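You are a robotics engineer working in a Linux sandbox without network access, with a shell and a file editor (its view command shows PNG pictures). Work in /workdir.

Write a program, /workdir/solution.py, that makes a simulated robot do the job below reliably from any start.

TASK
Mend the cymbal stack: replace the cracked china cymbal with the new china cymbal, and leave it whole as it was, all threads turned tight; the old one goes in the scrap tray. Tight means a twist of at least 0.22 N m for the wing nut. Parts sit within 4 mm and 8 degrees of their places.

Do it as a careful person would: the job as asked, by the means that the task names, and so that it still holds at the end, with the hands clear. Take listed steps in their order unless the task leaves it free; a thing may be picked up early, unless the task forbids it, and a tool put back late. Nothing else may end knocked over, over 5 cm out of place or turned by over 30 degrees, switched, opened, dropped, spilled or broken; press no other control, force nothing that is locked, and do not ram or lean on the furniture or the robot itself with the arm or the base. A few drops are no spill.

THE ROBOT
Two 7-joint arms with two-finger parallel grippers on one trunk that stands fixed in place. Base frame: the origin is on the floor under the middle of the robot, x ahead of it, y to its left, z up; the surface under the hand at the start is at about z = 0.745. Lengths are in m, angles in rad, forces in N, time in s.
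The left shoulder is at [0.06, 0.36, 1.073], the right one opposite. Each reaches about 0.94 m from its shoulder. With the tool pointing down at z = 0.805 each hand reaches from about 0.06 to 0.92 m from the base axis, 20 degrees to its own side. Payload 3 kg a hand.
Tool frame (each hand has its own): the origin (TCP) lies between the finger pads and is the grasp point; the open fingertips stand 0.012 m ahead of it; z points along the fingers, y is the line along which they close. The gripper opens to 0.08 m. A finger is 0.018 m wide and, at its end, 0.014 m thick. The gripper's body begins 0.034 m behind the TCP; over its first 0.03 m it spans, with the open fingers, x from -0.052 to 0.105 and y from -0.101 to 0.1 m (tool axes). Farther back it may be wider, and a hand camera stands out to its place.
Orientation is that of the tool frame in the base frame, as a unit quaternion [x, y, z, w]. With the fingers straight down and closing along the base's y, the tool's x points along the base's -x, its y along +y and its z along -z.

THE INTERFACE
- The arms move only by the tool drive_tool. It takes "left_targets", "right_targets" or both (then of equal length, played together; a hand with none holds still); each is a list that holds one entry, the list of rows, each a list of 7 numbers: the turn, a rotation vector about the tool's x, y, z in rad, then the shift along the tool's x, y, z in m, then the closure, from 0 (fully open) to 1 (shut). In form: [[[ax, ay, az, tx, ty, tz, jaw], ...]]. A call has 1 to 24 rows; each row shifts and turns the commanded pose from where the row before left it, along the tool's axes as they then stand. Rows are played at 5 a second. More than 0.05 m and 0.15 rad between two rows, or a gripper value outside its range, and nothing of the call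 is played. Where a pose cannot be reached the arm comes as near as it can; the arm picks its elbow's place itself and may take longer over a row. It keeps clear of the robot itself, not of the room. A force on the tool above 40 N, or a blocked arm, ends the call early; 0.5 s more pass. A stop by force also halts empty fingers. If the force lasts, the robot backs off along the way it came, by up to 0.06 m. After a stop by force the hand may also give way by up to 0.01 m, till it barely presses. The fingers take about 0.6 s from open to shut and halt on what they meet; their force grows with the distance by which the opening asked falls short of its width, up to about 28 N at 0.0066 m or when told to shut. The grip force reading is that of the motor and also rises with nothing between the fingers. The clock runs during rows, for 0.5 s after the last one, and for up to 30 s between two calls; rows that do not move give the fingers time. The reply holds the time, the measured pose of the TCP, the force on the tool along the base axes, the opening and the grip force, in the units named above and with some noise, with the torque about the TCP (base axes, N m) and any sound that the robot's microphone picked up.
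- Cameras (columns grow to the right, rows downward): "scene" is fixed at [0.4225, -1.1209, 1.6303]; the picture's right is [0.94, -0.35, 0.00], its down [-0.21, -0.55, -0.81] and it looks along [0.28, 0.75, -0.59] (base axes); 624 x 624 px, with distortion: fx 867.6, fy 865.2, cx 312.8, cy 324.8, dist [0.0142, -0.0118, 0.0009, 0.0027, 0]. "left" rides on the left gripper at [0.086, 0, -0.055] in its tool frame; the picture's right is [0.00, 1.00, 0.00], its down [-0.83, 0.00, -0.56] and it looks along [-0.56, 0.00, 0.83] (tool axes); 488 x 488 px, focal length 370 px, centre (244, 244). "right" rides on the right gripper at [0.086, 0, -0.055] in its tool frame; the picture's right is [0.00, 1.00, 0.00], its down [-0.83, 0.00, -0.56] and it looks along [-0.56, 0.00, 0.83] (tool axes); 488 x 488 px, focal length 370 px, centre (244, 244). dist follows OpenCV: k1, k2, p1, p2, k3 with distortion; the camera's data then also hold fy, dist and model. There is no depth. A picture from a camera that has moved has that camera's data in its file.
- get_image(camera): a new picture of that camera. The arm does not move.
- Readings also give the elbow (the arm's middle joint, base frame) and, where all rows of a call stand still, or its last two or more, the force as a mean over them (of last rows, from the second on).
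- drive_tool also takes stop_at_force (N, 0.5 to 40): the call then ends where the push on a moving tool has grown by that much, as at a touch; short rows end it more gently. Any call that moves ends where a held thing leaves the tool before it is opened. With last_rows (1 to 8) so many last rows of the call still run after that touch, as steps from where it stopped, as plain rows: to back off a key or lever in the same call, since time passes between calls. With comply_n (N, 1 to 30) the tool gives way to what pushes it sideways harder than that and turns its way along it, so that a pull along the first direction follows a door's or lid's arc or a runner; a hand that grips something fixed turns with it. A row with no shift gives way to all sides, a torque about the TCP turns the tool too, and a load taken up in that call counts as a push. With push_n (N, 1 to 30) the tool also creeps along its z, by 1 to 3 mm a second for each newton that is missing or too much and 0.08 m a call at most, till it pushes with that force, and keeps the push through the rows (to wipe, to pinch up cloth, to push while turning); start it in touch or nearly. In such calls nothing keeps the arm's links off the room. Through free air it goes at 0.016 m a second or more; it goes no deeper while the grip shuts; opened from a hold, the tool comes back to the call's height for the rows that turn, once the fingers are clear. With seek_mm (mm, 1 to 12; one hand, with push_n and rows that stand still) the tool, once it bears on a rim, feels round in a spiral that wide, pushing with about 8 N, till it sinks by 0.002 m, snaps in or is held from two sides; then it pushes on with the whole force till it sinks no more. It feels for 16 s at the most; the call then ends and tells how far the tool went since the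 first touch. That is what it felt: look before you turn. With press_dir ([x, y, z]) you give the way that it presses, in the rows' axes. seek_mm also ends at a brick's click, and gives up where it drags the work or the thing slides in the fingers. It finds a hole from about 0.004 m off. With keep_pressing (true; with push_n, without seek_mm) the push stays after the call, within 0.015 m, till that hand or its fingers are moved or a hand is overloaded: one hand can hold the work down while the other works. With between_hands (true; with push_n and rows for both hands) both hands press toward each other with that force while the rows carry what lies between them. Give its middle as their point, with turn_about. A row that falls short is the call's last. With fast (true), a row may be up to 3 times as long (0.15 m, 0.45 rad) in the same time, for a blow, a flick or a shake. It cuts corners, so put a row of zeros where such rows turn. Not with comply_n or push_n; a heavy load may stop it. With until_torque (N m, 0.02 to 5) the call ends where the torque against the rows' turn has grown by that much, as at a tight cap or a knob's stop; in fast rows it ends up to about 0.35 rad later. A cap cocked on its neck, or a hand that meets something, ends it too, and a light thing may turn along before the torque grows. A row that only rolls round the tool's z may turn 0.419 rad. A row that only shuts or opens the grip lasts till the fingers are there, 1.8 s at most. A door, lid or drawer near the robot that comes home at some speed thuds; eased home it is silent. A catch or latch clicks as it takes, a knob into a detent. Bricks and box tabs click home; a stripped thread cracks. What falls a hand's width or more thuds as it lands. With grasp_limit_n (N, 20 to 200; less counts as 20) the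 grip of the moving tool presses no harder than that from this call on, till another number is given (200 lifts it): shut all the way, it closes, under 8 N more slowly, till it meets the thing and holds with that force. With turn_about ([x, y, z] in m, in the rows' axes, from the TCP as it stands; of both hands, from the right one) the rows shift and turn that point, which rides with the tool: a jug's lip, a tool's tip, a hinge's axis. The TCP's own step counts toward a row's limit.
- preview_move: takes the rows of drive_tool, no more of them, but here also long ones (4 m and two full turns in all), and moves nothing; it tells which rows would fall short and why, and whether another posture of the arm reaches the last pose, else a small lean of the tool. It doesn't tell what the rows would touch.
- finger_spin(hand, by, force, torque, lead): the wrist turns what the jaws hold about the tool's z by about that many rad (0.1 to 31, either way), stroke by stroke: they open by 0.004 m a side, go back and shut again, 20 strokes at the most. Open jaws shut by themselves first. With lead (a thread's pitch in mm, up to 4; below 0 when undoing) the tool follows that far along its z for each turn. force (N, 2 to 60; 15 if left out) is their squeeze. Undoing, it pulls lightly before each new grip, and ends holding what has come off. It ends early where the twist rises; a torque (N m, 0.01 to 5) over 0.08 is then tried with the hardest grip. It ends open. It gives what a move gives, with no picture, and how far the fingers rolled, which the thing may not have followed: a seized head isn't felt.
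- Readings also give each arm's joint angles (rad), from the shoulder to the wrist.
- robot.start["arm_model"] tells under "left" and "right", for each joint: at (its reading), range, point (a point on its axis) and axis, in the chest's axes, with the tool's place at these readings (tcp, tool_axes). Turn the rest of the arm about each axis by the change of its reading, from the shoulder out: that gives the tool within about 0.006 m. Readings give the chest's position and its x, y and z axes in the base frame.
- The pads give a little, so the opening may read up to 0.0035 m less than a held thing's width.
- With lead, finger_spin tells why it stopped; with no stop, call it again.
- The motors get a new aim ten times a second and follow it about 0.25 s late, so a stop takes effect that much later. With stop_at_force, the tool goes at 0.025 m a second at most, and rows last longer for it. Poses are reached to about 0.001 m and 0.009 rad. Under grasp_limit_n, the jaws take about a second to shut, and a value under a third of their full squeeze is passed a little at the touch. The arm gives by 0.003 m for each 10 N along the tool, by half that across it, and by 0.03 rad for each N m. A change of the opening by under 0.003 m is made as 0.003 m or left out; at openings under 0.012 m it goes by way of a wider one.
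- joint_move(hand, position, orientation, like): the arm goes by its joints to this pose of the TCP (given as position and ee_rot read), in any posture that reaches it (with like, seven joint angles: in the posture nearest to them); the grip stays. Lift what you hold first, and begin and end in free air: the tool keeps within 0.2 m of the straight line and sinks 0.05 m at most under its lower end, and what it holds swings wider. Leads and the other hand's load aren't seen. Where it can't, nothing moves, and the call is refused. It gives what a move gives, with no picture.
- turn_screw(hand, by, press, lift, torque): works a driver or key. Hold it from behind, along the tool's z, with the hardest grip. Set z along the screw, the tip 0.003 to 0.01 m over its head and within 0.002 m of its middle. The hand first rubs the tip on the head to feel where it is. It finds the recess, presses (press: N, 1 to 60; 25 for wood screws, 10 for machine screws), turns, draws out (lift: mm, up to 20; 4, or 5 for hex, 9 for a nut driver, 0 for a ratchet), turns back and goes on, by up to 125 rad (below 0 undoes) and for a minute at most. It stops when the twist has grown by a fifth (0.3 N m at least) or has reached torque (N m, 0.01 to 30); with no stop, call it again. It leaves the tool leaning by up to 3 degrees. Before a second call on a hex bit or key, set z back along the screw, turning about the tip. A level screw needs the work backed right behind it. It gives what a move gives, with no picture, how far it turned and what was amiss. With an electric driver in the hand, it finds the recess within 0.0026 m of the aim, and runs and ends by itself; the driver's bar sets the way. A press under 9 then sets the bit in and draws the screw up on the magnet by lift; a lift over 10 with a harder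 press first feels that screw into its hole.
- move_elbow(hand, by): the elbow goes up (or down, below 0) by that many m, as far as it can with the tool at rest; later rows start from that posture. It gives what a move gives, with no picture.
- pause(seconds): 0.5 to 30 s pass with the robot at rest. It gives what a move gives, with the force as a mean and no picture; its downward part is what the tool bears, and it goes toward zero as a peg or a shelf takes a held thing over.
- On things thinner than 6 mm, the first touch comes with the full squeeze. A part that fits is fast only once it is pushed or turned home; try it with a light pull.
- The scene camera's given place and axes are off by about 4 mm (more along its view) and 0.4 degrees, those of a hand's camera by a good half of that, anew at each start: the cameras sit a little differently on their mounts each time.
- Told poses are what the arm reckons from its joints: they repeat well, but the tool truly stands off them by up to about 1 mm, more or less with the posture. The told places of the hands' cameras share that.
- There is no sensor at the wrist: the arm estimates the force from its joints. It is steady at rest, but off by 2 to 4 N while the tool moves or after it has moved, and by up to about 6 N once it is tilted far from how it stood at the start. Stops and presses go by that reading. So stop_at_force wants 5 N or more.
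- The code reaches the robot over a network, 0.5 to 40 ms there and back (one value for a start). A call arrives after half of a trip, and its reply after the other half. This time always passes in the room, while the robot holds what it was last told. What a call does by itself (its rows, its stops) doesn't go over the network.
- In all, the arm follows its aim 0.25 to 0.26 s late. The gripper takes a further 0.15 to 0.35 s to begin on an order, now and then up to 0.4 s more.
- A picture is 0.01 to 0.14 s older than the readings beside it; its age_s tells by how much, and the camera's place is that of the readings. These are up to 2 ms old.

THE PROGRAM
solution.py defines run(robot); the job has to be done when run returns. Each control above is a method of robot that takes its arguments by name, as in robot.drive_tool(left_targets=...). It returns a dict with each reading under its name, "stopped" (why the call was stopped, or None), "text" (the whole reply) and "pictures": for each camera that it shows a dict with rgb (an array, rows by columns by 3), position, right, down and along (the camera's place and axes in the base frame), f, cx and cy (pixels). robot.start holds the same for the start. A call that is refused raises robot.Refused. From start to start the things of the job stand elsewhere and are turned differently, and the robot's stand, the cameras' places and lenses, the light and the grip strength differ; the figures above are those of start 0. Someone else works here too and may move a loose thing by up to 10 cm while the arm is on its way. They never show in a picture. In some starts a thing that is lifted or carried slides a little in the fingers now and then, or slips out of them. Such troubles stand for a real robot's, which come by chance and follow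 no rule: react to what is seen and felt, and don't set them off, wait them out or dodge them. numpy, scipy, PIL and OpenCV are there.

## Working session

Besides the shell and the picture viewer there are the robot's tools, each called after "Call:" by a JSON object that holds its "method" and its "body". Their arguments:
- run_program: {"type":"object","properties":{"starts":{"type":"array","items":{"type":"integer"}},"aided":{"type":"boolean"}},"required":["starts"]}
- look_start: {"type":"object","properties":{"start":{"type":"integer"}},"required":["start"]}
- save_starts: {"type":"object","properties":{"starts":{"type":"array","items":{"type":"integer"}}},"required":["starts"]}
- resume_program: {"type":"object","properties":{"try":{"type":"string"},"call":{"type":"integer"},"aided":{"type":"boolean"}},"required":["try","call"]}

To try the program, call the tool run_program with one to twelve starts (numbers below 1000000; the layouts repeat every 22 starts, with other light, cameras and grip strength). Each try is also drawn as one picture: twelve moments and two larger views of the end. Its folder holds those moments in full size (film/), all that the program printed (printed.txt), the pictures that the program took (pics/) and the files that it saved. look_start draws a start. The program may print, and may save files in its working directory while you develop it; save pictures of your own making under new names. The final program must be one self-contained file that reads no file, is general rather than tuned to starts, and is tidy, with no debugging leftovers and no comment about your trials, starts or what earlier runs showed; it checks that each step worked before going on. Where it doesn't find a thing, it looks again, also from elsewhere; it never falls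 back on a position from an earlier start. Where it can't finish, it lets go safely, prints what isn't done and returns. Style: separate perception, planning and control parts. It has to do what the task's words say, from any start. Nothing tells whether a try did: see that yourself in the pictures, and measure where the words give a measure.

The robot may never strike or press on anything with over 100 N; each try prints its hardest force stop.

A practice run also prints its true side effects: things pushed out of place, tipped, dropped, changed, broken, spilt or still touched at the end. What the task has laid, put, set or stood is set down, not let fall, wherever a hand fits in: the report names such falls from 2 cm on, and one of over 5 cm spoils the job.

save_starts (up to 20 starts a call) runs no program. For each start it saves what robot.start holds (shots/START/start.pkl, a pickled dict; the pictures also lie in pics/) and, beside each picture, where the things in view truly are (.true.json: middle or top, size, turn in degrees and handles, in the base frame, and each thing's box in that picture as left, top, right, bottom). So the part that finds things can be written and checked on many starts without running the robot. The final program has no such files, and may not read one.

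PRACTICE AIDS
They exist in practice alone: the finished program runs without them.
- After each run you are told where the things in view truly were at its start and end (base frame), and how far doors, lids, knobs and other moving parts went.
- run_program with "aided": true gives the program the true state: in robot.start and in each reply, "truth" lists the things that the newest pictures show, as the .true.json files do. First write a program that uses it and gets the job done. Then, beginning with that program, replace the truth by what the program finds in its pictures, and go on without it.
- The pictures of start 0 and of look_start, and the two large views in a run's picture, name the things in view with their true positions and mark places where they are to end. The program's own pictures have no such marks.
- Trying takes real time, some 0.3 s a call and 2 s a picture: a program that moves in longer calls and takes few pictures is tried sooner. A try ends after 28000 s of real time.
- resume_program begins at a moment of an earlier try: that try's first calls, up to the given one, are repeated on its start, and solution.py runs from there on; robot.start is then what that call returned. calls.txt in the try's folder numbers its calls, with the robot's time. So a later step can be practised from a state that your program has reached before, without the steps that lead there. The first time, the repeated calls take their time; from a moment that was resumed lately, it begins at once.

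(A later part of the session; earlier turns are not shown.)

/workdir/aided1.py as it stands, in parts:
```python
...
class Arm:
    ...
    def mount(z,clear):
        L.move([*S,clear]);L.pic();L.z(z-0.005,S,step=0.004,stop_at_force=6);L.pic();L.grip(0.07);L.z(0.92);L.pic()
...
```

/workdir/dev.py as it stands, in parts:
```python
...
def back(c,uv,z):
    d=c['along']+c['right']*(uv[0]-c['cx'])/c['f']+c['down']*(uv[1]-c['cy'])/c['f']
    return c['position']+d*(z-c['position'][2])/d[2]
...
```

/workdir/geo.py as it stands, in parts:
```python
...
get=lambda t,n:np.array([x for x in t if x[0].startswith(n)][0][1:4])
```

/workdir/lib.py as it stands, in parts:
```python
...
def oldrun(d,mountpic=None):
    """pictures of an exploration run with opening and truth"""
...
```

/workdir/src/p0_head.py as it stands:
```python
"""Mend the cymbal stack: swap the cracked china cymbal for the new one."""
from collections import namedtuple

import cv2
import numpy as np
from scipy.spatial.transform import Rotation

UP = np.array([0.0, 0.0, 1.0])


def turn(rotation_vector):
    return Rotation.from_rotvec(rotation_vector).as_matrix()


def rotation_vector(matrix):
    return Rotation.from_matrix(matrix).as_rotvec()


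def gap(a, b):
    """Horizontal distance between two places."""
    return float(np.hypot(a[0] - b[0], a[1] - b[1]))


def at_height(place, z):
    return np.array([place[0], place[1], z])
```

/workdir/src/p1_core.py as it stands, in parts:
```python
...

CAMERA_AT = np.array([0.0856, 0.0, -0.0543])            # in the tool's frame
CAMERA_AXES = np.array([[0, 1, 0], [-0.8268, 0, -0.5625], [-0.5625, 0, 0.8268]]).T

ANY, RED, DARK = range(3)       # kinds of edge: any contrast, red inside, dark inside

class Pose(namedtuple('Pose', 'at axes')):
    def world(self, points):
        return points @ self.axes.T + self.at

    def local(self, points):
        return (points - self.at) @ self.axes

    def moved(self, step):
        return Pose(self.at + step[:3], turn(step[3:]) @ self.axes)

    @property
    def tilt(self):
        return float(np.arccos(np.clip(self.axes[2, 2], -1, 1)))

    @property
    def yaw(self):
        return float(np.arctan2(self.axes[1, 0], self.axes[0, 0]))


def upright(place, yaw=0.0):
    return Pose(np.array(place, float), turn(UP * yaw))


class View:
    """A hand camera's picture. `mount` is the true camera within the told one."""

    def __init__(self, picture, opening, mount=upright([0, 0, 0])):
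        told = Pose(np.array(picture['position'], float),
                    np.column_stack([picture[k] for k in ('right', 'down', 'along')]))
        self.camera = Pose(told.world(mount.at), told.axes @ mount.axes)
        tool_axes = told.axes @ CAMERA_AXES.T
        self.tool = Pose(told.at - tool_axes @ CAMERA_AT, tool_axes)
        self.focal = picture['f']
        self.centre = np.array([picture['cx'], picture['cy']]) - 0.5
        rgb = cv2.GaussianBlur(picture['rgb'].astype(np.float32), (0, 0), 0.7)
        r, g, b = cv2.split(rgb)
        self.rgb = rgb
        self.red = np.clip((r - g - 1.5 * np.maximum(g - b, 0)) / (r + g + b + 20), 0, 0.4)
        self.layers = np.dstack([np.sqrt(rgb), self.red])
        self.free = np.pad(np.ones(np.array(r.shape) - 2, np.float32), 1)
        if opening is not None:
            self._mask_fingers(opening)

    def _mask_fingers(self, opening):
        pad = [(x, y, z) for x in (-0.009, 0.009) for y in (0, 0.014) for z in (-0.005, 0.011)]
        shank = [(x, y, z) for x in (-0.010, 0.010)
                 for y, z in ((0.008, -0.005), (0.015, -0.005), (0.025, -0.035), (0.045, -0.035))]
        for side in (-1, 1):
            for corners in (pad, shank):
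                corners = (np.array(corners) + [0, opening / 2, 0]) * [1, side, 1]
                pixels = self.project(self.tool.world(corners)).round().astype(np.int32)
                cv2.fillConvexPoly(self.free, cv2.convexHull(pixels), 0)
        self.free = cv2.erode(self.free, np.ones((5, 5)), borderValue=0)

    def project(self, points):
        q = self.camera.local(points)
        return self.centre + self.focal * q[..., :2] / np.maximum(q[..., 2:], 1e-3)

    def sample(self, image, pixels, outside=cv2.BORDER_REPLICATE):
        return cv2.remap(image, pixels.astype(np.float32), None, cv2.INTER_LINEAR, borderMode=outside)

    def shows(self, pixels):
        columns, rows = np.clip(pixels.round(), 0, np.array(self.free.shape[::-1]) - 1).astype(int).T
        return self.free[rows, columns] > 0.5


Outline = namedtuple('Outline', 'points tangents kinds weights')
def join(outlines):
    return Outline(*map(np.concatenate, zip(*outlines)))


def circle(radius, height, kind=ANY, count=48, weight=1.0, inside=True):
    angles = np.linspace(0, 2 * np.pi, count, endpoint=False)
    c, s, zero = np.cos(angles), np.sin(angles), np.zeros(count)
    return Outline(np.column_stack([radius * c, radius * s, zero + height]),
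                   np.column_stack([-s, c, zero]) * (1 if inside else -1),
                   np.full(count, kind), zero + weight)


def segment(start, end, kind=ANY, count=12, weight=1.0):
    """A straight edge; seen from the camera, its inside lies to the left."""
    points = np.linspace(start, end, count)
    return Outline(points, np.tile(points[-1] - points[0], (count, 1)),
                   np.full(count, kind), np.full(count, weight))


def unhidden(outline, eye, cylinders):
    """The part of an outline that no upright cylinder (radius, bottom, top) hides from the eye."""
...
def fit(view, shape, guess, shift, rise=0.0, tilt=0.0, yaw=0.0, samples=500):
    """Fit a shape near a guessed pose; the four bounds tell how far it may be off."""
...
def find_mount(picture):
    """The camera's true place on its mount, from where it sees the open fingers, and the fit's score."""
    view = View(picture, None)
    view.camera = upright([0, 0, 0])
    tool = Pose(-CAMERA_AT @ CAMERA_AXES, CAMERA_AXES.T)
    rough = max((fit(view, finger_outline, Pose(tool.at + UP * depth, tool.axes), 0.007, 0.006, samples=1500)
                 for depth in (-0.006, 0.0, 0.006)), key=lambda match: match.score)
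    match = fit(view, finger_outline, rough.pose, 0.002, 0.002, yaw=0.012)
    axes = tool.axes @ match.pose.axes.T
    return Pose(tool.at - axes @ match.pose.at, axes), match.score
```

View /workdir/m1.png

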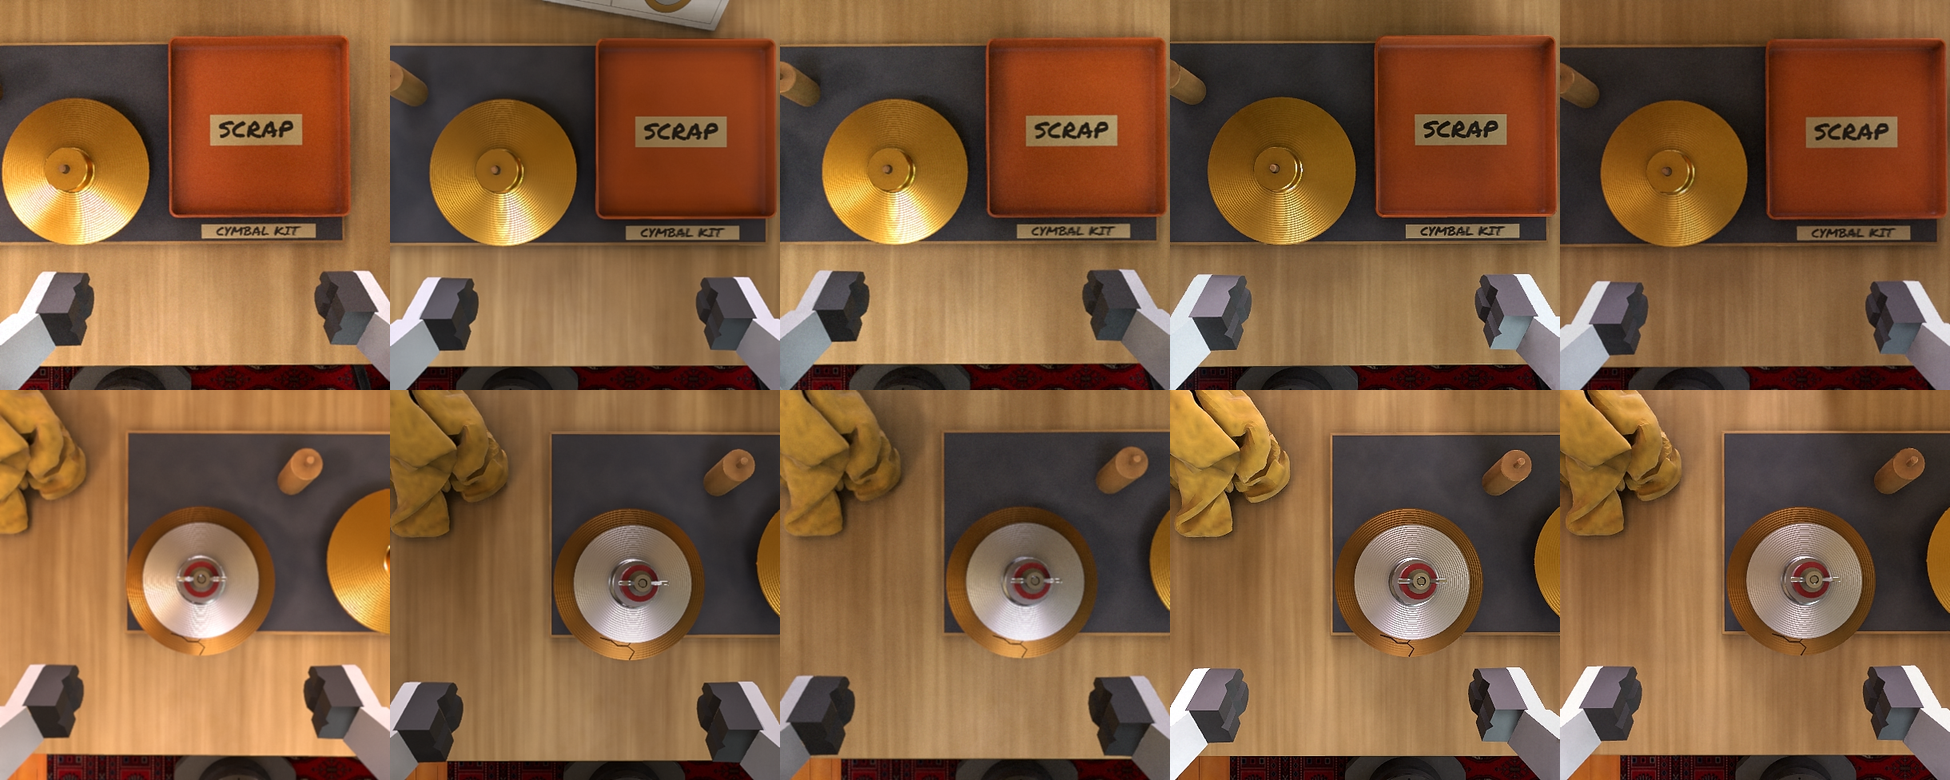

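```bash
cd /workdir; cat > src/p2_parts.py <<'E'


# ---------------------------------------------------------------------------
# Perception: the parts. Each has its origin in the middle of its top face.
# ---------------------------------------------------------------------------

def sides(radius, bottom, top, eye, kind=ANY, count=8):
    """The two contour lines of an upright cylinder."""
    bearing = np.arctan2(eye[1], eye[0])
    half = np.arccos(min(radius / (np.hypot(eye[0], eye[1]) + 1e-9), 1))
    weight = min(half, 1.0) + 1e-3
    lines = []
    for sign, heights in ((1, (bottom, top)), (-1, (top, bottom))):
        foot = radius * np.array([np.cos(bearing + sign * half), np.sin(bearing + sign * half)])
        lines.append(segment(at_height(foot, heights[0]), at_height(foot, heights[1]), kind, count, weight))
    return join(lines)


def cymbal_outline(radius, drop):
    def outline(eye):
        return join([unhidden(circle(radius, -drop, count=96), eye, [(0.0245, -0.017, -0.0015)]),
                     circle(0.0233, 0, count=40, weight=0.6),
                     unhidden(circle(0.0245, -0.0015, count=40, weight=0.6), eye, [(0.0233, -0.0015, 0)]),
                     circle(0.0053, 0, count=24)])
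    return outline


def felt_outline(eye):
    top = circle(0.0175, 0, RED)
    facing = top.points[:, :2] @ eye[:2] > 0.0175 ** 2
    return join([top._replace(kinds=np.where(facing, ANY, RED)),
                 unhidden(circle(0.0175, -0.018, RED, weight=0.6), eye, [(0.0176, -0.018, 0)]),
                 circle(0.0045, 0, count=20)])


def nut_outline(eye):
    hub = [(0.0078, -0.011, 0)]
    profile = [(0.008, 0.0006), (0.015, 0.008), (0.0222, 0.0072), (0.0204, -0.0065)]
    wings = []
    for wing in (-1, 1):
        for face in (-0.00175, 0.00175):
            corners = [np.array([wing * x, face, z]) for x, z in profile]
            edges = 3 if face * eye[1] > 0 or wing * eye[0] > 0.03 else 2
            wings += [segment(a, b, count=5) for a, b in zip(corners[:edges], corners[1:])]
    return join([circle(0.0042, 0, count=24), circle(0.0078, 0, count=32),
                 unhidden(join([circle(0.012, -0.011, count=32, weight=0.6)] + wings), eye, hub)])


def rod_outline(eye):
    return join([circle(0.0031, 0, count=24),
                 unhidden(circle(0.004, -0.0012, count=24, weight=0.5), eye, [(0.0033, -0.0012, 0)]),
                 sides(0.004, -0.011, -0.002, eye)])


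def tray_outline(eye):
    corners = 0.1125 * np.array([[1, 1, 0], [-1, 1, 0], [-1, -1, 0], [1, -1, 0], [1, 1, 0]])
    return join([segment(0.9 * a + 0.1 * b, 0.1 * a + 0.9 * b, count=24) for a, b in zip(corners, corners[1:])])


# height: from the lowest point to the origin; seat: what it adds to a stack;
# solids: cylinders (radius, bottom, top) that hide what is below them.
Kind = namedtuple('Kind', 'outline radius height seat solids colour symmetry')
CUP = (0.0245, -0.017, 0)
CHINA = Kind(cymbal_outline(0.090, 0.0287), 0.090, 0.030, 0.002, [CUP, (0.090, -0.029, -0.028)], 'brass', None)
BELL = Kind(cymbal_outline(0.065, 0.0238), 0.065, 0.026, 0.002, [CUP, (0.065, -0.024, -0.023)], 'steel', None)
FELT = Kind(felt_outline, 0.0175, 0.018, 0.018, [(0.0175, -0.018, 0)], 'red', None)
NUT = Kind(nut_outline, 0.023, 0.014, 0.014, [(0.012, -0.014, -0.011), (0.0078, -0.011, 0)], None, np.pi)
TRAY = Kind(tray_outline, 0.1125, 0.025, 0.0, [], 'orange', np.pi / 2)

STACK = (FELT, CHINA, FELT, BELL, FELT, NUT)        # from the bottom up
ROD_LENGTH = 0.071                                  # above the shoulder that bears the stack


def level_in_stack(count):
    """Height over the rod's tip of the top of the stack's lowest `count` parts."""
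    return sum(kind.seat for kind in STACK[:count]) - ROD_LENGTH


def stack_outline(count):
    """The stand with its lowest `count` parts, about the rod's tip; the nut is left out."""
    def outline(eye):
        outlines, solids = [], [(0.004, -ROD_LENGTH, 0)]
        for index in range(count, 0, -1):
            kind, level = STACK[index - 1], level_in_stack(index)
            if kind is not NUT:
                own = kind.outline(eye - UP * level)
                outlines.append(unhidden(own._replace(points=own.points + UP * level), eye, solids))
            solids += [(radius, bottom + level, top + level) for radius, bottom, top in kind.solids]
        return join(outlines)
    return outline


def has_colour(view, kind, pose):
    """Whether the picture shows the colour of that kind of part on a ring across its face."""
    if kind.colour is None:
        return True
    share, depth = {'red': (0.75, 0.0), 'orange': (0.75, 0.8)}.get(kind.colour, (0.7, 0.85))
    pixels = view.project(pose.world(circle(share * kind.radius, -depth * kind.height).points))
    pixels = pixels[view.shows(pixels)][None]
    if pixels.shape[1] < 6:
        return False
    r, g, b = view.sample(view.rgb, pixels)[0].T + 1
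    return {'red': np.median(view.sample(view.red, pixels)) > 0.15,
            'orange': np.median(g / r) < 0.56 and np.median(b / r) < 0.45,
            'brass': np.median(b / r) < 0.45,
            'steel': np.median(b / r) > 0.45}[kind.colour]


def candidates(view, shape, z, yaws, allowed, count):
    """The poses at height z, among the allowed places, whose outline meets the most edges."""
    stride = 2
    pixels = np.stack(np.meshgrid(*[np.arange(0, size, stride) for size in view.free.shape[::-1]]), -1)
    places = view.on_plane(pixels, z)
    mask = allowed(places)
    if not mask.any():
        return []
    places, found = places[mask], []
    middle = places.mean(0)
    for yaw in yaws:
        pose = upright(middle, yaw)
        outline = shape(pose.local(view.camera.at))
        outline = Outline(*(a[::len(outline.points) // 64 + 1] for a in outline))
        offsets = outline.points @ pose.axes.T
        along = view.project(middle + offsets + 1e-4 * outline.tangents @ pose.axes.T) - view.project(middle + offsets)
        doubled = 2 * np.arctan2(along[:, 0], -along[:, 1])
        votes = np.zeros(len(places))
        for offset, angle, weight in zip(offsets, doubled, outline.weights):
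            columns, rows = np.clip(view.project(places + offset) + 0.5, 0, view.last_pixel).astype(int).T
            votes += view.edge_field[rows, columns] @ (weight * np.array([np.cos(angle), np.sin(angle)]))
        votes /= outline.weights.sum()
        for _ in range(count):
            best = votes.argmax()
            found.append((votes[best], upright(places[best], yaw)))
            votes[np.linalg.norm(places - places[best], axis=1) < 0.012] = -1
    return found


def search(view, kind, heights, allowed, shape=None, count=3):
    """The best match for a kind of part with its top near one of the heights, or None."""
    shape = shape or kind.outline
    yaws = np.arange(0, kind.symmetry, kind.symmetry / 12) if kind.symmetry else [0.0]
    found = [c for z in heights for c in candidates(view, shape, z, yaws, allowed, count)]
    found = [pose for _, pose in sorted(found, key=lambda c: -c[0]) if has_colour(view, kind, pose)]
    matches = [fit(view, shape, pose, 0.004, 0.006, yaw=0.2 if kind.symmetry else 0, samples=300)
               for pose in found[:2 * count]]
    matches = [match for match in matches if is_sure(match)]
    return max(matches, key=lambda match: match.score, default=None)


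def is_sure(match):
    return match.score > 0.45 and match.seen > 0.4
E
python3 - <<'E'
s=open('/workdir/src/p1_core.py').read()
s=s.replace('''    def sample(self, image''','''    def on_plane(self, pixels, z):
        rays = np.dstack([(pixels - self.centre) / self.focal, np.ones(pixels.shape[:2])]) @ self.camera.axes.T
        return self.camera.at + rays * (z - self.camera.at[2]) / np.minimum(rays[..., 2:], -0.05)

    @cached_property
    def edge_field(self):
        """Each pixel's edge as a vector at twice its direction, with a length of up to one."""
        tones = self.layers * np.float32([1, 1, 1, 15])
        dx, dy = cv2.Sobel(tones, -1, 1, 0) / 8, cv2.Sobel(tones, -1, 0, 1) / 8
        field = np.dstack([np.sum(dx * dx - dy * dy, 2), np.sum(2 * dx * dy, 2)])
        field *= (self.free / (np.linalg.norm(field, axis=2) + 0.15))[..., None]
        return cv2.GaussianBlur(field, (0, 0), 1.0)

    def sample(self, image''')
s=s.replace("np.clip(pixels.round(), 0, np.array(self.free.shape[::-1]) - 1)","np.clip(pixels + 0.5, 0, self.last_pixel)")
s=s.replace("        self.rgb = rgb\n","        self.rgb = rgb\n        self.last_pixel = np.array(r.shape[::-1]) - 1\n")
open('/workdir/src/p1_core.py','w').write(s)
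s=open('/workdir/src/p0_head.py').read()
s=s.replace("from collections import namedtuple\n","from collections import namedtuple\nfrom functools import cached_property\n")
open('/workdir/src/p0_head.py','w').write(s)
E
cat > /tmp/t10.py <<'E'
import sys; sys.path.insert(0,'/workdir')
from geo import *
R=[oldrun(f'runs/014_start{s}') for s in range(3,15)]
al=lambda P:np.ones(P.shape[:2],bool)
def rep(name,f):
    t=time.time();o=[]
    for D in R:
        m,tr=f(D)
        o.append([np.nan]*6 if m is None else [*(m.pose.at-tr)*1e3,np.degrees(m.pose.yaw),np.degrees(m.pose.tilt),m.score])
    o=np.array(o);print(name,'%.2fs'%((time.time()-t)/12),'nan',np.isnan(o[:,0]).sum(),'mean',np.nanmean(o,0),'std',np.nanstd(o,0),'minscore %.2f'%np.nanmin(o[:,5]))
S=lambda D,z:at_height(get(D[0][2],'wing'),z)
N=lambda D,i:get(D[i][2],'new')+[0,0,.015]
rep('stack far',lambda D:(search(D[3][1],NUT._replace(symmetry=None),[.855,.867,.88],al,stack_outline(6)),S(D,.867)))
for i in (5,6,7): rep('stack near',lambda D:(fit(D[i][1],stack_outline(6),upright(S(D,.864)+.002),.005,.006),S(D,.867)))
for i in (5,6,7,8): rep('nut near',lambda D:(fit(D[i][1],nut_outline,upright(S(D,.866)+.001,1.4),.003,.003,yaw=.4),S(D,.868)))
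rep('nut search',lambda D:(search(D[5][1],NUT,[.868],lambda P:np.linalg.norm(P-S(D,.868),axis=-1)<.003),S(D,.868)))
rep('nut far search',lambda D:(search(D[3][1],NUT,[.868],al),S(D,.868)))
rep('china far',lambda D:(search(D[2][1],CHINA,[.775,.79,.805,.82],al),N(D,2)))
rep('bell false',lambda D:(search(D[2][1],BELL,[.775,.79,.805,.82],al),N(D,2)))
rep('felt false',lambda D:(search(D[2][1],FELT,[.763],al),N(D,2)))
rep('nut false',lambda D:(search(D[16][1],NUT,[.759],al),N(D,2)))
rep('tray',lambda D:(search(D[2][1],TRAY,[.779],al),at_height(get(D[2][2],'scrap'),.779)))
for i in (10,11,12,13,14,15): rep('china hand',lambda D:(fit(D[i][1],CHINA.outline,upright(N(D,i)+[.003,-.002,.004]),.008,.008,.15),N(D,i)))
for i in (16,17): rep('china table',lambda D:(search(D[i][1],CHINA,[.775],al),N(D,i)))
E
python3 /tmp/t10.py 2>&1 | grep -v Warn
```

```text
  o=np.array(o);print(name,'%.2fs'%((time.time()-t)/12),'nan',np.isnan(o[:,0]).sum(),'mean',np.nanmean(o,0),'std',np.nanstd(o,0),'minscore %.2f'%np.nanmin(o[:,5]))
  var = nanvar(a, axis=axis, dtype=dtype, out=out, ddof=ddof,
  o=np.array(o);print(name,'%.2fs'%((time.time()-t)/12),'nan',np.isnan(o[:,0]).sum(),'mean',np.nanmean(o,0),'std',np.nanstd(o,0),'minscore %.2f'%np.nanmin(o[:,5]))
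stack far 0.66s nan 0 mean [ 0.31 -0.31 -0.38  0.    0.    0.67] std [0.65 0.57 0.59 0.   0.   0.04] minscore 0.60
stack near 0.04s nan 0 mean [ 0.55 -0.08 -0.02  0.    0.    0.66] std [0.49 0.72 0.36 0.   0.   0.05] minscore 0.58
stack near 0.04s nan 0 mean [ 0.36 -0.04 -0.22  0.    0.    0.62] std [0.59 0.67 0.35 0.   0.   0.03] minscore 0.58
stack near 0.04s nan 0 mean [ 0.18  0.07 -0.37  0.    0.    0.65] std [0.54 0.74 0.33 0.   0.   0.02] minscore 0.60
nut near 0.02s nan 0 mean [ 0.46 -0.06 -0.27 90.29  0.    0.63] std [0.43 0.71 0.25 0.71 0.   0.04] minscore 0.55
nut near 0.02s nan 0 mean [ 0.55 -0.1  -0.16 89.99  0.    0.62] std [0.56 0.68 0.36 0.37 0.   0.03] minscore 0.57
nut near 0.02s nan 0 mean [ 0.17  0.47  0.07 89.54  0.    0.67] std [0.49 0.85 0.4  0.84 0.   0.05] minscore 0.60
nut near 0.01s nan 0 mean [ 0.12 -0.23 -0.42 89.61  0.    0.63] std [0.5  0.59 0.28 0.73 0.   0.05] minscore 0.54
nut search 0.12s nan 0 mean [ 0.54 -0.06  0.03 90.42  0.    0.63] std [0.45 0.71 0.26 0.58 0.   0.05] minscore 0.55
nut far search 1.65s nan 0 mean [ 0.38  0.01  2.   90.37  0.    0.68] std [0.61 0.81 1.68 1.79 0.   0.05] minscore 0.60
china far 0.68s nan 0 mean [ 0.01 -0.9   0.72  0.    0.    0.74] std [0.87 0.65 0.86 0.   0.   0.02] minscore 0.70
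bell false 0.60s nan 12 mean [nan nan nan nan nan nan] std [nan nan nan nan nan nan] minscore nan
felt false 0.10s nan 12 mean [nan nan nan nan nan nan] std [nan nan nan nan nan nan] minscore nan
nut false 1.66s nan 0 mean [-193.03  197.04  -51.41   99.56    0.      0.56] std [95.29 74.11  2.3  38.32  0.    0.05] minscore 0.48
tray 1.65s nan 0 mean [-0.56 -0.73 -3.2  14.95  0.    0.73] std [ 0.9   1.49  1.88 33.54  0.    0.05] minscore 0.64
china hand 0.02s nan 0 mean [ 0.28 -0.3  -0.02  0.    0.22  0.76] std [0.63 0.75 0.49 0.   0.09 0.03] minscore 0.70
china hand 0.02s nan 0 mean [ 0.34  0.08 -0.4   0.    0.27  0.66] std [0.63 0.73 0.49 0.   0.27 0.03] minscore 0.61
china hand 0.02s nan 0 mean [ 0.46 -0.03 -0.2   0.    0.49  0.71] std [0.67 0.77 0.86 0.01 0.32 0.04] minscore 0.65
china hand 0.02s nan 0 mean [ 0.32  0.12 -0.36  0.    0.46  0.68] std [0.85 0.49 0.47 0.   0.23 0.04] minscore 0.60
china hand 0.02s nan 0 mean [ 0.55  0.17 -0.17 -0.    0.64  0.66] std [0.74 0.59 0.52 0.01 0.48 0.04] minscore 0.57
china hand 0.02s nan 0 mean [ 0.34  0.11 -0.13  0.    0.53  0.66] std [0.66 0.56 0.57 0.01 0.29 0.03] minscore 0.59
china table 0.17s nan 0 mean [-0.27 -0.16 -0.    0.    0.    0.64] std [1.03 0.72 0.52 0.   0.   0.05] minscore 0.55
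china table 0.19s nan 0 mean [ 0.01 -0.31 -0.18  0.    0.    0.65] std [0.83 0.59 0.47 0.   0.   0.04] minscore 0.56
```

```bash
cd /workdir; python3 - <<'E'
s=open('/workdir/src/p1_core.py').read()
s=s.replace('''    @property
    def tilt(self):''','''    def carrying(self, inner):
        return Pose(self.world(inner.at), self.axes @ inner.axes)

    def inverse(self):
        return Pose(-self.at @ self.axes, self.axes.T)

    def raised(self, by):
        return Pose(self.at + UP * by, self.axes)

    @property
    def tilt(self):''')
s=s.replace('''        self.camera = Pose(told.world(mount.at), told.axes @ mount.axes)
        tool_axes = told.axes @ CAMERA_AXES.T
        self.tool = Pose(told.at - tool_axes @ CAMERA_AT, tool_axes)
''','''        self.camera = told.carrying(mount)
        self.tool = told.carrying(CAMERA.inverse())
''')
s=s.replace('''CAMERA_AT = np.array([0.0856, 0.0, -0.0543])            # in the tool's frame
CAMERA_AXES = np.array([[0, 1, 0], [-0.8268, 0, -0.5625], [-0.5625, 0, 0.8268]]).T

''','')
s=s.replace('''class View:
''','''CAMERA = Pose(np.array([0.0856, 0.0, -0.0543]),         # a hand's camera in its tool's frame
              np.array([[0, 1, 0], [-0.8268, 0, -0.5625], [-0.5625, 0, 0.8268]]).T)


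class View:
''')
s=s.replace("    tool = Pose(-CAMERA_AT @ CAMERA_AXES, CAMERA_AXES.T)\n","    tool = CAMERA.inverse()\n")
s=s.replace("Pose(tool.at + UP * depth, tool.axes)","tool.raised(depth)")
s=s.replace('''    axes = tool.axes @ match.pose.axes.T
    return Pose(tool.at - axes @ match.pose.at, axes), match.score
''','''    return tool.carrying(match.pose.inverse()), match.score
''')
s=s.replace('''                corners = (np.array(corners) + [0, opening / 2, 0]) * [1, side, 1]
                pixels = self.project(self.tool.world(corners)).round().astype(np.int32)
                cv2.fillConvexPoly(self.free, cv2.convexHull(pixels), 0)
        self.free = cv2.erode(self.free, np.ones((5, 5)), borderValue=0)
''','''                self.mask(self.tool.world((np.array(corners) + [0, opening / 2, 0]) * [1, side, 1]))

    def mask(self, points):
        """Leave out the part of the picture that a convex thing covers."""
        hull = cv2.convexHull(self.project(points).round().astype(np.int32))
        cv2.fillConvexPoly(self.free, hull, 0)
        cv2.polylines(self.free, [hull], True, 0, 5)
''')
s=s.replace("np.pad(np.ones(np.array(r.shape) - 2, np.float32), 1)","np.pad(np.ones(np.array(r.shape) - 4, np.float32), 2)")
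open('/workdir/src/p1_core.py','w').write(s)
E
cat >> src/p2_parts.py <<'E'


def recognise(view, kind, guess, shift, rise, tilt=0.0, yaw=0.6):
    """The pose of a part that is thought to be near `guess`, or None."""
    match = fit(view, kind.outline, guess, shift, rise, tilt, yaw if kind.symmetry else 0.0, samples=900)
    return match.pose if is_sure(match) and has_colour(view, kind, match.pose) else None


def recognise_rod(view, tip, count):
    """The place of the rod's bare tip, thought to be near `tip` over `count` parts, or None."""
    whole = fit(view, lambda eye: join([stack_outline(count)(eye), rod_outline(eye)]), upright(tip), 0.005)
    rod = fit(view, rod_outline, whole.pose, 0.002)
    return rod.pose.at if whole.score > 0.4 and is_sure(rod) else None


def colour_at(views, points):
    """The hue of the places as (log green/red, log blue/red); NaN where no view shows them."""
    hues = np.full((len(points), 2), np.nan)
    for view in views:
        pixels = view.project(points)
        shown = view.shows(pixels)
        rgb = view.sample(view.rgb, pixels[None])[0] + 5
        hues[shown] = np.log(rgb[:, 1:] / rgb[:, :1])[shown]
    return hues


def bare_share(views, place, radius, table_hue):
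    """How much of a disc on the table is seen to be bare."""
    points = place + np.vstack([circle(r, 0, count=24).points for r in radius * np.sqrt(np.linspace(0.05, 1, 6))])
    return float(np.mean(np.all(np.abs(colour_at(views, points) - table_hue) < [0.15, 0.3], axis=1)))
E
cat > src/p3_plan.py <<'E'


# ---------------------------------------------------------------------------
# Planning: attitudes, grips, places and paths
# ---------------------------------------------------------------------------

TABLE_Z = 0.745
DOWN = np.diag([-1.0, 1.0, -1.0])       # the tool's axes, fingers down, at a yaw of zero
LEAN = 0.61                             # leaning by this, the hand's camera looks straight down
SIGN = {'left': 1, 'right': -1}
PITCH = 0.00125                         # of the nut's thread
NUT_REST = 0.0087                       # the loose nut's top over the rod's tip
NUT_YAWS = (-3.9, 1.3)                  # what the left wrist allows

# opening: to reach round the part; squeeze: the opening asked to hold it; width: what it should then read;
# over: the TCP's height over the part's top. Felt is held gently, or it would bind on the rod.
Grip = namedtuple('Grip', 'opening squeeze width over')
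GRIPS = {id(CHINA): Grip(0.08, 0.0, 0.049, 0.0025), id(BELL): Grip(0.08, 0.0, 0.049, 0.001),
         id(FELT): Grip(0.06, 0.032, 0.032, 0.0), id(NUT): Grip(0.058, 0.0, 0.0145, 0.003)}


def attitude(yaw, lean=(0.0, 0.0, 0.0)):
    return turn(lean) @ turn(UP * yaw) @ DOWN


def yaw_and_lean(axes, side):
    """The inverse of attitude(), with the yaw inside the range of that arm's wrist."""
    axis = np.cross(-UP, axes[:, 2])
    lean = axis * np.arctan2(np.linalg.norm(axis), -axes[2, 2]) / (np.linalg.norm(axis) + 1e-12)
    middle = -1.2 * SIGN[side]
    return wrapped(Pose(None, turn(-lean) @ axes @ DOWN).yaw, middle - np.pi, 2 * np.pi), lean


def wrapped(angle, lowest, period):
    return (angle - lowest) % period + lowest


def outward(side, place):
    """The level direction from an arm's shoulder to a place."""
    way = at_height(place, 0) - [0.06, 0.36 * SIGN[side], 0]
    return way / np.linalg.norm(way)


def leaning(side, place):
    """Fingers slanting outward with the camera on top: the palm clears the rod and the view is from above."""
    way = outward(side, place)
    return attitude(np.arctan2(way[1], way[0]) - np.pi * SIGN[side], LEAN * np.cross(way, UP))


def viewpoint(side, place, height):
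    """The tool's pose that far over a place, with the place in the middle of the picture."""
    return Pose(place + UP * height - outward(side, place) * np.interp(height, [0.08, 0.2], [0.004, 0.04]),
                leaning(side, place))


def survey_places(side):
    """Places of the table to look at, the likeliest first."""
    return [np.array([x, y * SIGN[side], TABLE_Z]) for x, y in
            ((0.78, 0.2), (0.62, 0.2), (0.76, 0.45), (0.72, -0.02), (0.56, 0.45), (0.56, -0.02))]


def grip_pose(side, kind, pose, lowest_yaw=-1.84, lead=0.0):
    """Where the tool grips a part: the nut from above by its hub, the others leaning, by their sides."""
    over = GRIPS[id(kind)].over
    if kind is NUT:
        return Pose(pose.at + UP * over, attitude(wrapped(pose.yaw + lead, lowest_yaw, np.pi)))
    return Pose(pose.at + UP * over - 0.004 * outward(side, pose.at), leaning(side, pose.at))


def placing_pose(side, kind, hold, top):
    """The tool's pose that brings a held part's top, level, to a place."""
    axes = attitude(0.0) if kind is NUT else leaning(side, top)
    crooked = np.cross(axes @ hold.axes[:, 2], UP)
    if np.linalg.norm(crooked) > 0.06:
        axes = turn(crooked) @ axes
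    return Pose(top - axes @ hold.at, axes)


def path(start, goal, hanging, posts):
    """Waypoints that keep the hand, and what hangs below its TCP, just clear of the table and the posts."""
    shares = np.linspace(0, 1, 21)
    places = start.at + shares[:, None] * (goal.at - start.at)
    needed = np.full(len(shares), TABLE_Z + 0.04 + hanging)
    for post in posts:
        near = np.hypot(*(places - post)[:, :2].T) < 0.135
        needed[near] = np.maximum(needed[near], post[2] + 0.01 + hanging)
    if gap(start.at, goal.at) < 0.004:
        return [goal]
    needed[[0, -1]] = np.maximum(needed[[0, -1]], places[[0, -1], 2])
    corners = [0]
    while corners[-1] < len(shares) - 1:
        here = corners[-1]
        slopes = (needed[here + 1:] - needed[here]) / (shares[here + 1:] - shares[here])
        corners.append(here + 1 + np.flatnonzero(slopes > slopes.max() - 1e-6)[-1])
    return [(at_height(places[i], needed[i]), shares[i]) for i in corners] + [goal]


def choose_places(views, tip, wishes):
    """For each wish (offset from the stack, radius), the nearest bare place on the table."""
    wanted = [at_height(tip[:2] + offset, TABLE_Z) for offset, _ in wishes]
    table_hue = np.nanmedian(colour_at(views, np.vstack([w + circle(0.03, 0).points for w in wanted])), 0)
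    shifts = np.array([(x, y, 0) for x in np.arange(-8, 9, 2) for y in np.arange(-8, 9, 2)]) / 100
    chosen = []
    for wish, (_, radius) in zip(wanted, wishes):
        def cost(place):
            crowded = gap(place, tip) < 0.19 or any(gap(place, other) < radius + size + 0.025
                                                     for other, size in chosen)
            bare = bare_share(views, place, min(radius + 0.025, 0.06), table_hue)
            return gap(place, wish) + (1 - bare) + crowded
        chosen.append((min(wish + shifts, key=cost), radius))
    return [place for place, _ in chosen]
E
python3 - <<'E'
s=open('/workdir/src/p3_plan.py').read()
a=s.index('def path(');b=s.index('def choose_places')
s=s[:a]+'''def between(side, start, goal, share):
    """The pose a share of the way from start to goal, turning within the wrist's range."""
    (yaw, lean), (last_yaw, last_lean) = yaw_and_lean(start.axes, side), yaw_and_lean(goal.axes, side)
    return Pose(start.at + share * (goal.at - start.at),
                attitude(yaw + share * (last_yaw - yaw), lean + share * (last_lean - lean)))


def path(side, start, goal, hanging, posts):
    """Waypoints that keep the hand, and what hangs below its TCP, just clear of the table and the posts."""
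    if gap(start.at, goal.at) < 0.004:
        return [goal]
    poses = [between(side, start, goal, share) for share in np.linspace(0, 1, 21)]
    needed = np.array([max([TABLE_Z + 0.03] + [post[2] for post in posts if gap(post, pose.at) < 0.135])
                       for pose in poses]) + 0.01 + hanging
    needed[[0, -1]] = np.maximum(needed[[0, -1]], [start.at[2], goal.at[2]])
    corners = [0]
    while corners[-1] < len(poses) - 1:
        ahead = needed[corners[-1] + 1:] - needed[corners[-1]]
        slopes = ahead / np.arange(1, len(ahead) + 1)
        corners.append(corners[-1] + 1 + np.flatnonzero(slopes > slopes.max() - 1e-6)[-1])
    return [Pose(at_height(poses[i].at, needed[i]), poses[i].axes) for i in corners] + [goal]


'''+s[b:]
a=s.index('# opening: to reach');b=s.index('def attitude')
s=s[:a]+'''# opening: to reach round the part; squeeze: the opening asked to hold it; width: what it should then read;
# over: the TCP's height over the part's top. Felt is held gently, or it would bind on the rod.
Grip = namedtuple('Grip', 'opening squeeze width over')
GRIPS = {CHINA: Grip(0.08, 0.0, 0.049, 0.0025), BELL: Grip(0.08, 0.0, 0.049, 0.001),
         FELT: Grip(0.06, 0.032, 0.032, 0.0), NUT: Grip(0.058, 0.0, 0.0145, 0.003)}


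'''+s[b:]
s=s.replace('GRIPS[id(kind)]','GRIPS[kind]')
open('/workdir/src/p3_plan.py','w').write(s)
s=open('/workdir/src/p2_parts.py').read()
s=s.replace("[CUP, (0.090, -0.029, -0.028)]","(CUP, (0.090, -0.029, -0.028))").replace("[CUP, (0.065, -0.024, -0.023)]","(CUP, (0.065, -0.024, -0.023))").replace("0.018, [(0.0175, -0.018, 0)], 'red'","0.018, ((0.0175, -0.018, 0),), 'red'").replace("[(0.012, -0.014, -0.011), (0.0078, -0.011, 0)], None","((0.012, -0.014, -0.011), (0.0078, -0.011, 0)), None").replace("0.1125, 0.025, 0.0, [], 'orange'","0.1125, 0.018, 0.0, (), 'orange'")
open('/workdir/src/p2_parts.py','w').write(s)
E
cat > src/p4_arm.py <<'E'


# ---------------------------------------------------------------------------
# Control: one arm
# ---------------------------------------------------------------------------

class Setback(Exception):
    """A step did not work as meant; another attempt may."""


class Arm:
    def __init__(self, robot, side):
        self.robot, self.side = robot, side
        self.closure = 0.0
        self.offset = np.zeros(3)       # the TCP as the camera's place gives it, less its own reading
        self.mount, self.mount_score = find_mount(robot.start['pictures'][side])
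        self._read(robot.start)

    def _read(self, reply):
        self.told = Pose(np.array(reply[f'{self.side}_position']),
                         Rotation.from_quat(reply[f'{self.side}_ee_rot']).as_matrix())
        self.opening = reply[f'{self.side}_opening']
        self.force = np.array(reply[f'{self.side}_wrist_force'])
        self.twist = reply[f'{self.side}_moment'][2]

    @property
    def pose(self):
        return Pose(self.told.at + self.offset, self.told.axes)

    @property
    def yaw(self):
        return yaw_and_lean(self.told.axes, self.side)[0]

    def look(self):
        picture = self.robot.get_image(camera=self.side)['pictures'][self.side]
        if self.mount_score < 0.7 and self.closure == 0:
            self.mount, self.mount_score = max((self.mount, self.mount_score), find_mount(picture),
                                               key=lambda found: found[1])
        view = View(picture, self.opening, self.mount)
        self.offset = view.tool.at - self.told.at
        return view

    def drive(self, steps, **options):
        """Play steps (turn and shift along the tool's axes); returns why they were stopped, or None."""
        rows = [[*map(float, step), self.closure] for step in steps]
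        for first in range(0, len(rows), 24):
            reply = self.robot.drive_tool(**{f'{self.side}_targets': [rows[first:first + 24]]}, **options)
            self._read(reply)
            if reply['stopped']:
                return reply['stopped']
        return None

    def follow(self, waypoints, stride=0.035, **options):
        steps, here = [], self.pose
        for waypoint in waypoints:
            start = here
            (yaw, lean), (last_yaw, last_lean) = (yaw_and_lean(p.axes, self.side) for p in (start, waypoint))
            swing = abs(last_yaw - yaw) + np.linalg.norm(last_lean - lean)
            count = int(max(np.linalg.norm(waypoint.at - start.at) / stride, swing / 0.14)) + 1
            if waypoint is not waypoints[-1] and np.linalg.norm(waypoint.at - start.at) + swing < 0.001:
                continue
            for share in np.arange(1, count + 1) / count:
                there = between(self.side, start, waypoint, share)
                step = here.inverse().carrying(there)
                steps.append([*rotation_vector(step.axes), *step.at])
                here = there
        return self.drive(steps + [np.zeros(6)], **options)

    def distance_to(self, pose):
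        return float(np.linalg.norm(pose.at - self.pose.at))

    def settle(self, pose):
        """Go the last millimetres to a pose."""
        for _ in range(3):
            if self.distance_to(pose) < 0.0004 and np.abs(pose.axes - self.pose.axes).max() < 0.015:
                break
            self.follow([pose])
        if self.distance_to(pose) > 0.003:
            raise Setback(f'the {self.side} hand cannot get to {np.round(pose.at, 3)}')

    def feel_to(self, pose, stride=0.005, limit=8):
        """Go straight to a pose unless something is in the way; a first stop may be the reading's noise."""
        for _ in range(2):
            self.follow([pose], stride, stop_at_force=limit)
            if self.distance_to(pose) < 0.002:
                return True
            stride = min(stride, 0.002)
        return False

    def roll(self, angle, pitch=0.0, stride=0.4, **options):
        """Turn the upright hand by a yaw, rising with it as on a thread."""
        count = int(abs(angle) / stride) + 1
        step = np.array([0, 0, -angle, 0, 0, -pitch * angle / (2 * np.pi)]) / count
        return self.drive([step] * count + [np.zeros(6)], **options)

    def set_opening(self, opening):
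        self.closure = float(1 - opening / 0.08)
        self.drive([np.zeros(6)])
E
cat > src/p5_job.py <<'E'


# ---------------------------------------------------------------------------
# Control: the job
# ---------------------------------------------------------------------------

class Part:
    def __init__(self, name, kind):
        self.name, self.kind = name, kind
        self.pose = None        # where it was last seen
        self.hold = None        # its pose in the tool's frame, while it is held
        self.parking = None     # its place on the table


class Job:
    TIGHT = 0.34                # N m that the nut must bear; well over what the task asks

    def __init__(self, robot):
        self.left, self.right = Arm(robot, 'left'), Arm(robot, 'right')
        self.nut = Part('wing nut', NUT)
        self.top_felt, self.middle_felt = Part('top felt', FELT), Part('middle felt', FELT)
        self.bell = Part('bell cymbal', BELL)
        self.cracked, self.new = Part('cracked china', CHINA), Part('new china', CHINA)
        self.stacked = [self.cracked, self.middle_felt, self.bell, self.top_felt, self.nut]
        self.parts = self.stacked + [self.new]
        self.held = {}          # arm: part
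        self.tip = self.peg = self.tray = None

    def steps(self):
        left, right, between_nut_and_china = self.left, self.right, [self.top_felt, self.bell, self.middle_felt]
        return [('finding the stack', self.find_stack),
                ('finding the new china and the tray', self.find_supplies),
                ('undoing the wing nut', self.take_off_nut),
                *[(f'taking off the {part.name}', partial(self.park, left, part))
                  for part in between_nut_and_china + [self.cracked]],
                ('clearing the left hand', partial(self.rest, left)),
                ('putting the cracked china in the scrap tray', self.scrap),
                ('fetching the new china', partial(self.park, right, self.new)),
                ('clearing the right hand', partial(self.rest, right)),
                *[(f'putting on the {part.name}', partial(self.put_on, part))
                  for part in [self.new] + between_nut_and_china[::-1]],
                ('tightening the wing nut', self.put_on_nut)]

    # -- moving about

    def travel(self, arm, goal):
        """Go to a pose through free air; a stop is looked into before going on."""
        for _ in range(3):
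            part = self.held.get(arm)
            hanging = part.kind.height + 0.003 - (arm.pose.axes @ part.hold.at)[2] if part else 0.025
            posts = [post for post in (self.tip, self.peg) if post is not None]
            stop = arm.follow(path(arm.side, arm.pose, goal, hanging, posts))
            if not stop:
                return
            if part:
                self.check_hold(arm)
            if 'held thing' not in stop:
                break
        raise Setback(f'the {arm.side} hand was stopped on its way')

    def rest(self, arm):
        place = np.array([0.6, 0.38 * SIGN[arm.side], 1.0])
        self.travel(arm, Pose(place, leaning(arm.side, place) if arm.pose.tilt < 2.9 else arm.pose.axes))

    def look_at(self, arm, place, height):
        self.travel(arm, viewpoint(arm.side, place, height))
        return arm.look()

    # -- finding things

    def hunt(self, arm, name, detect, near=None):
        """Look down on one part of the table after another till `detect` finds its thing."""
        places = survey_places(arm.side)
        if near is not None:
            places = [at_height(near, TABLE_Z)] + sorted(places, key=partial(gap, near))
        for place in places:
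            match = detect(self.look_at(arm, place, 0.3))
            if match:
                yield match.pose
        raise Setback(f'the {name} was not found')

    def find_stack(self):
        self.sight_stack()
        self.note_stacked_poses()
        wishes = {self.nut: (-0.03, 0.21), self.bell: (-0.15, 0.13), self.top_felt: (-0.03, 0.305),
                  self.middle_felt: (-0.15, 0.28), self.cracked: (-0.165, -0.14)}
        views = [self.look_at(self.left, at_height(self.tip + offset, TABLE_Z), 0.3)
                 for offset in ([-0.12, -0.05, 0], [-0.1, 0.2, 0])]
        places = choose_places(views, self.tip, [(offset, part.kind.radius) for part, offset in wishes.items()])
        for part, place in zip(wishes, places):
            part.parking = place
        self.new.parking = self.cracked.parking

    def sight_stack(self):
        """Measure the place of the rod's tip from close by, with the empty left hand; returns that view."""
        arm, count = self.left, 1 + len(self.stacked)
        shape = stack_outline(count)
        heights = TABLE_Z + np.array([0.11, 0.122, 0.134]) if self.tip is None else [self.tip[2]]

        def detect(view):
            return search(view, None, heights, anywhere, shape)

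        known = [] if self.tip is None else [upright(self.tip)]
        for guess in chain(known, self.hunt(arm, 'stack', detect, self.tip)):
            view = self.look_at(arm, guess.at, 0.05)
            if self.nut in self.stacked:
                match = fit(view, shape, guess, 0.005, 0.005 if self.tip is None else 0)
                tip = match.pose.at if is_sure(match) else None
            else:
                tip = recognise_rod(view, guess.at, count)
            if tip is not None:
                self.tip = tip
                return view

    def note_stacked_poses(self):
        for count, part in enumerate(self.stacked, 2):
            part.pose = upright(self.tip + UP * level_in_stack(count))

    def find_supplies(self):
        self.find_tray()
        heights = TABLE_Z + np.arange(0.03, 0.09, 0.012)
        detect = partial(search, kind=CHINA, heights=heights, allowed=self.clear_of_others(self.new))
        self.new.pose = next(self.hunt(self.right, self.new.name, detect))
        self.peg = self.new.pose.at + UP * 0.012

    def find_tray(self):
        detect = partial(search, kind=TRAY, heights=[TABLE_Z + 0.03], allowed=anywhere)
        near = None if self.tray is None else self.tray.at
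        self.tray = next(self.hunt(self.right, 'scrap tray', detect, near))

    def clear_of_others(self, part):
        """A test for places that are not those of another part of the same kind."""
        others = [other.pose.at for other in self.parts if other is not part and other.kind is part.kind
                  and other.pose is not None and (other not in self.stacked or part.kind is CHINA)]

        def allowed(places):
            clear = anywhere(places)
            for other in others:
                clear &= np.linalg.norm((places - other)[..., :2], axis=-1) > part.kind.radius
            return clear
        return allowed

    def locate(self, arm, part):
        """Measure a part's pose from close by, searching for it if it is not where it was."""
        kind = part.kind
        if part in self.stacked:
            view = self.sight_stack()
            self.note_stacked_poses()
            if kind is NUT:
                match = search(view, NUT, self.tip[2] + np.array([0.001, 0.008]), within(self.tip, 0.003))
                pose = match and match.pose
            else:
                pose = recognise(view, kind, part.pose, 0.003, 0.001)
            if pose is None:
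                self.stacked.remove(part)
                raise Setback(f'the {part.name} is not on the stack')
            part.pose = pose
            return
        heights = TABLE_Z + kind.height + np.arange(0.004, 0.11, 0.015 if kind.radius > 0.05 else 0.03)
        detect = partial(search, kind=kind, heights=heights, allowed=self.clear_of_others(part))
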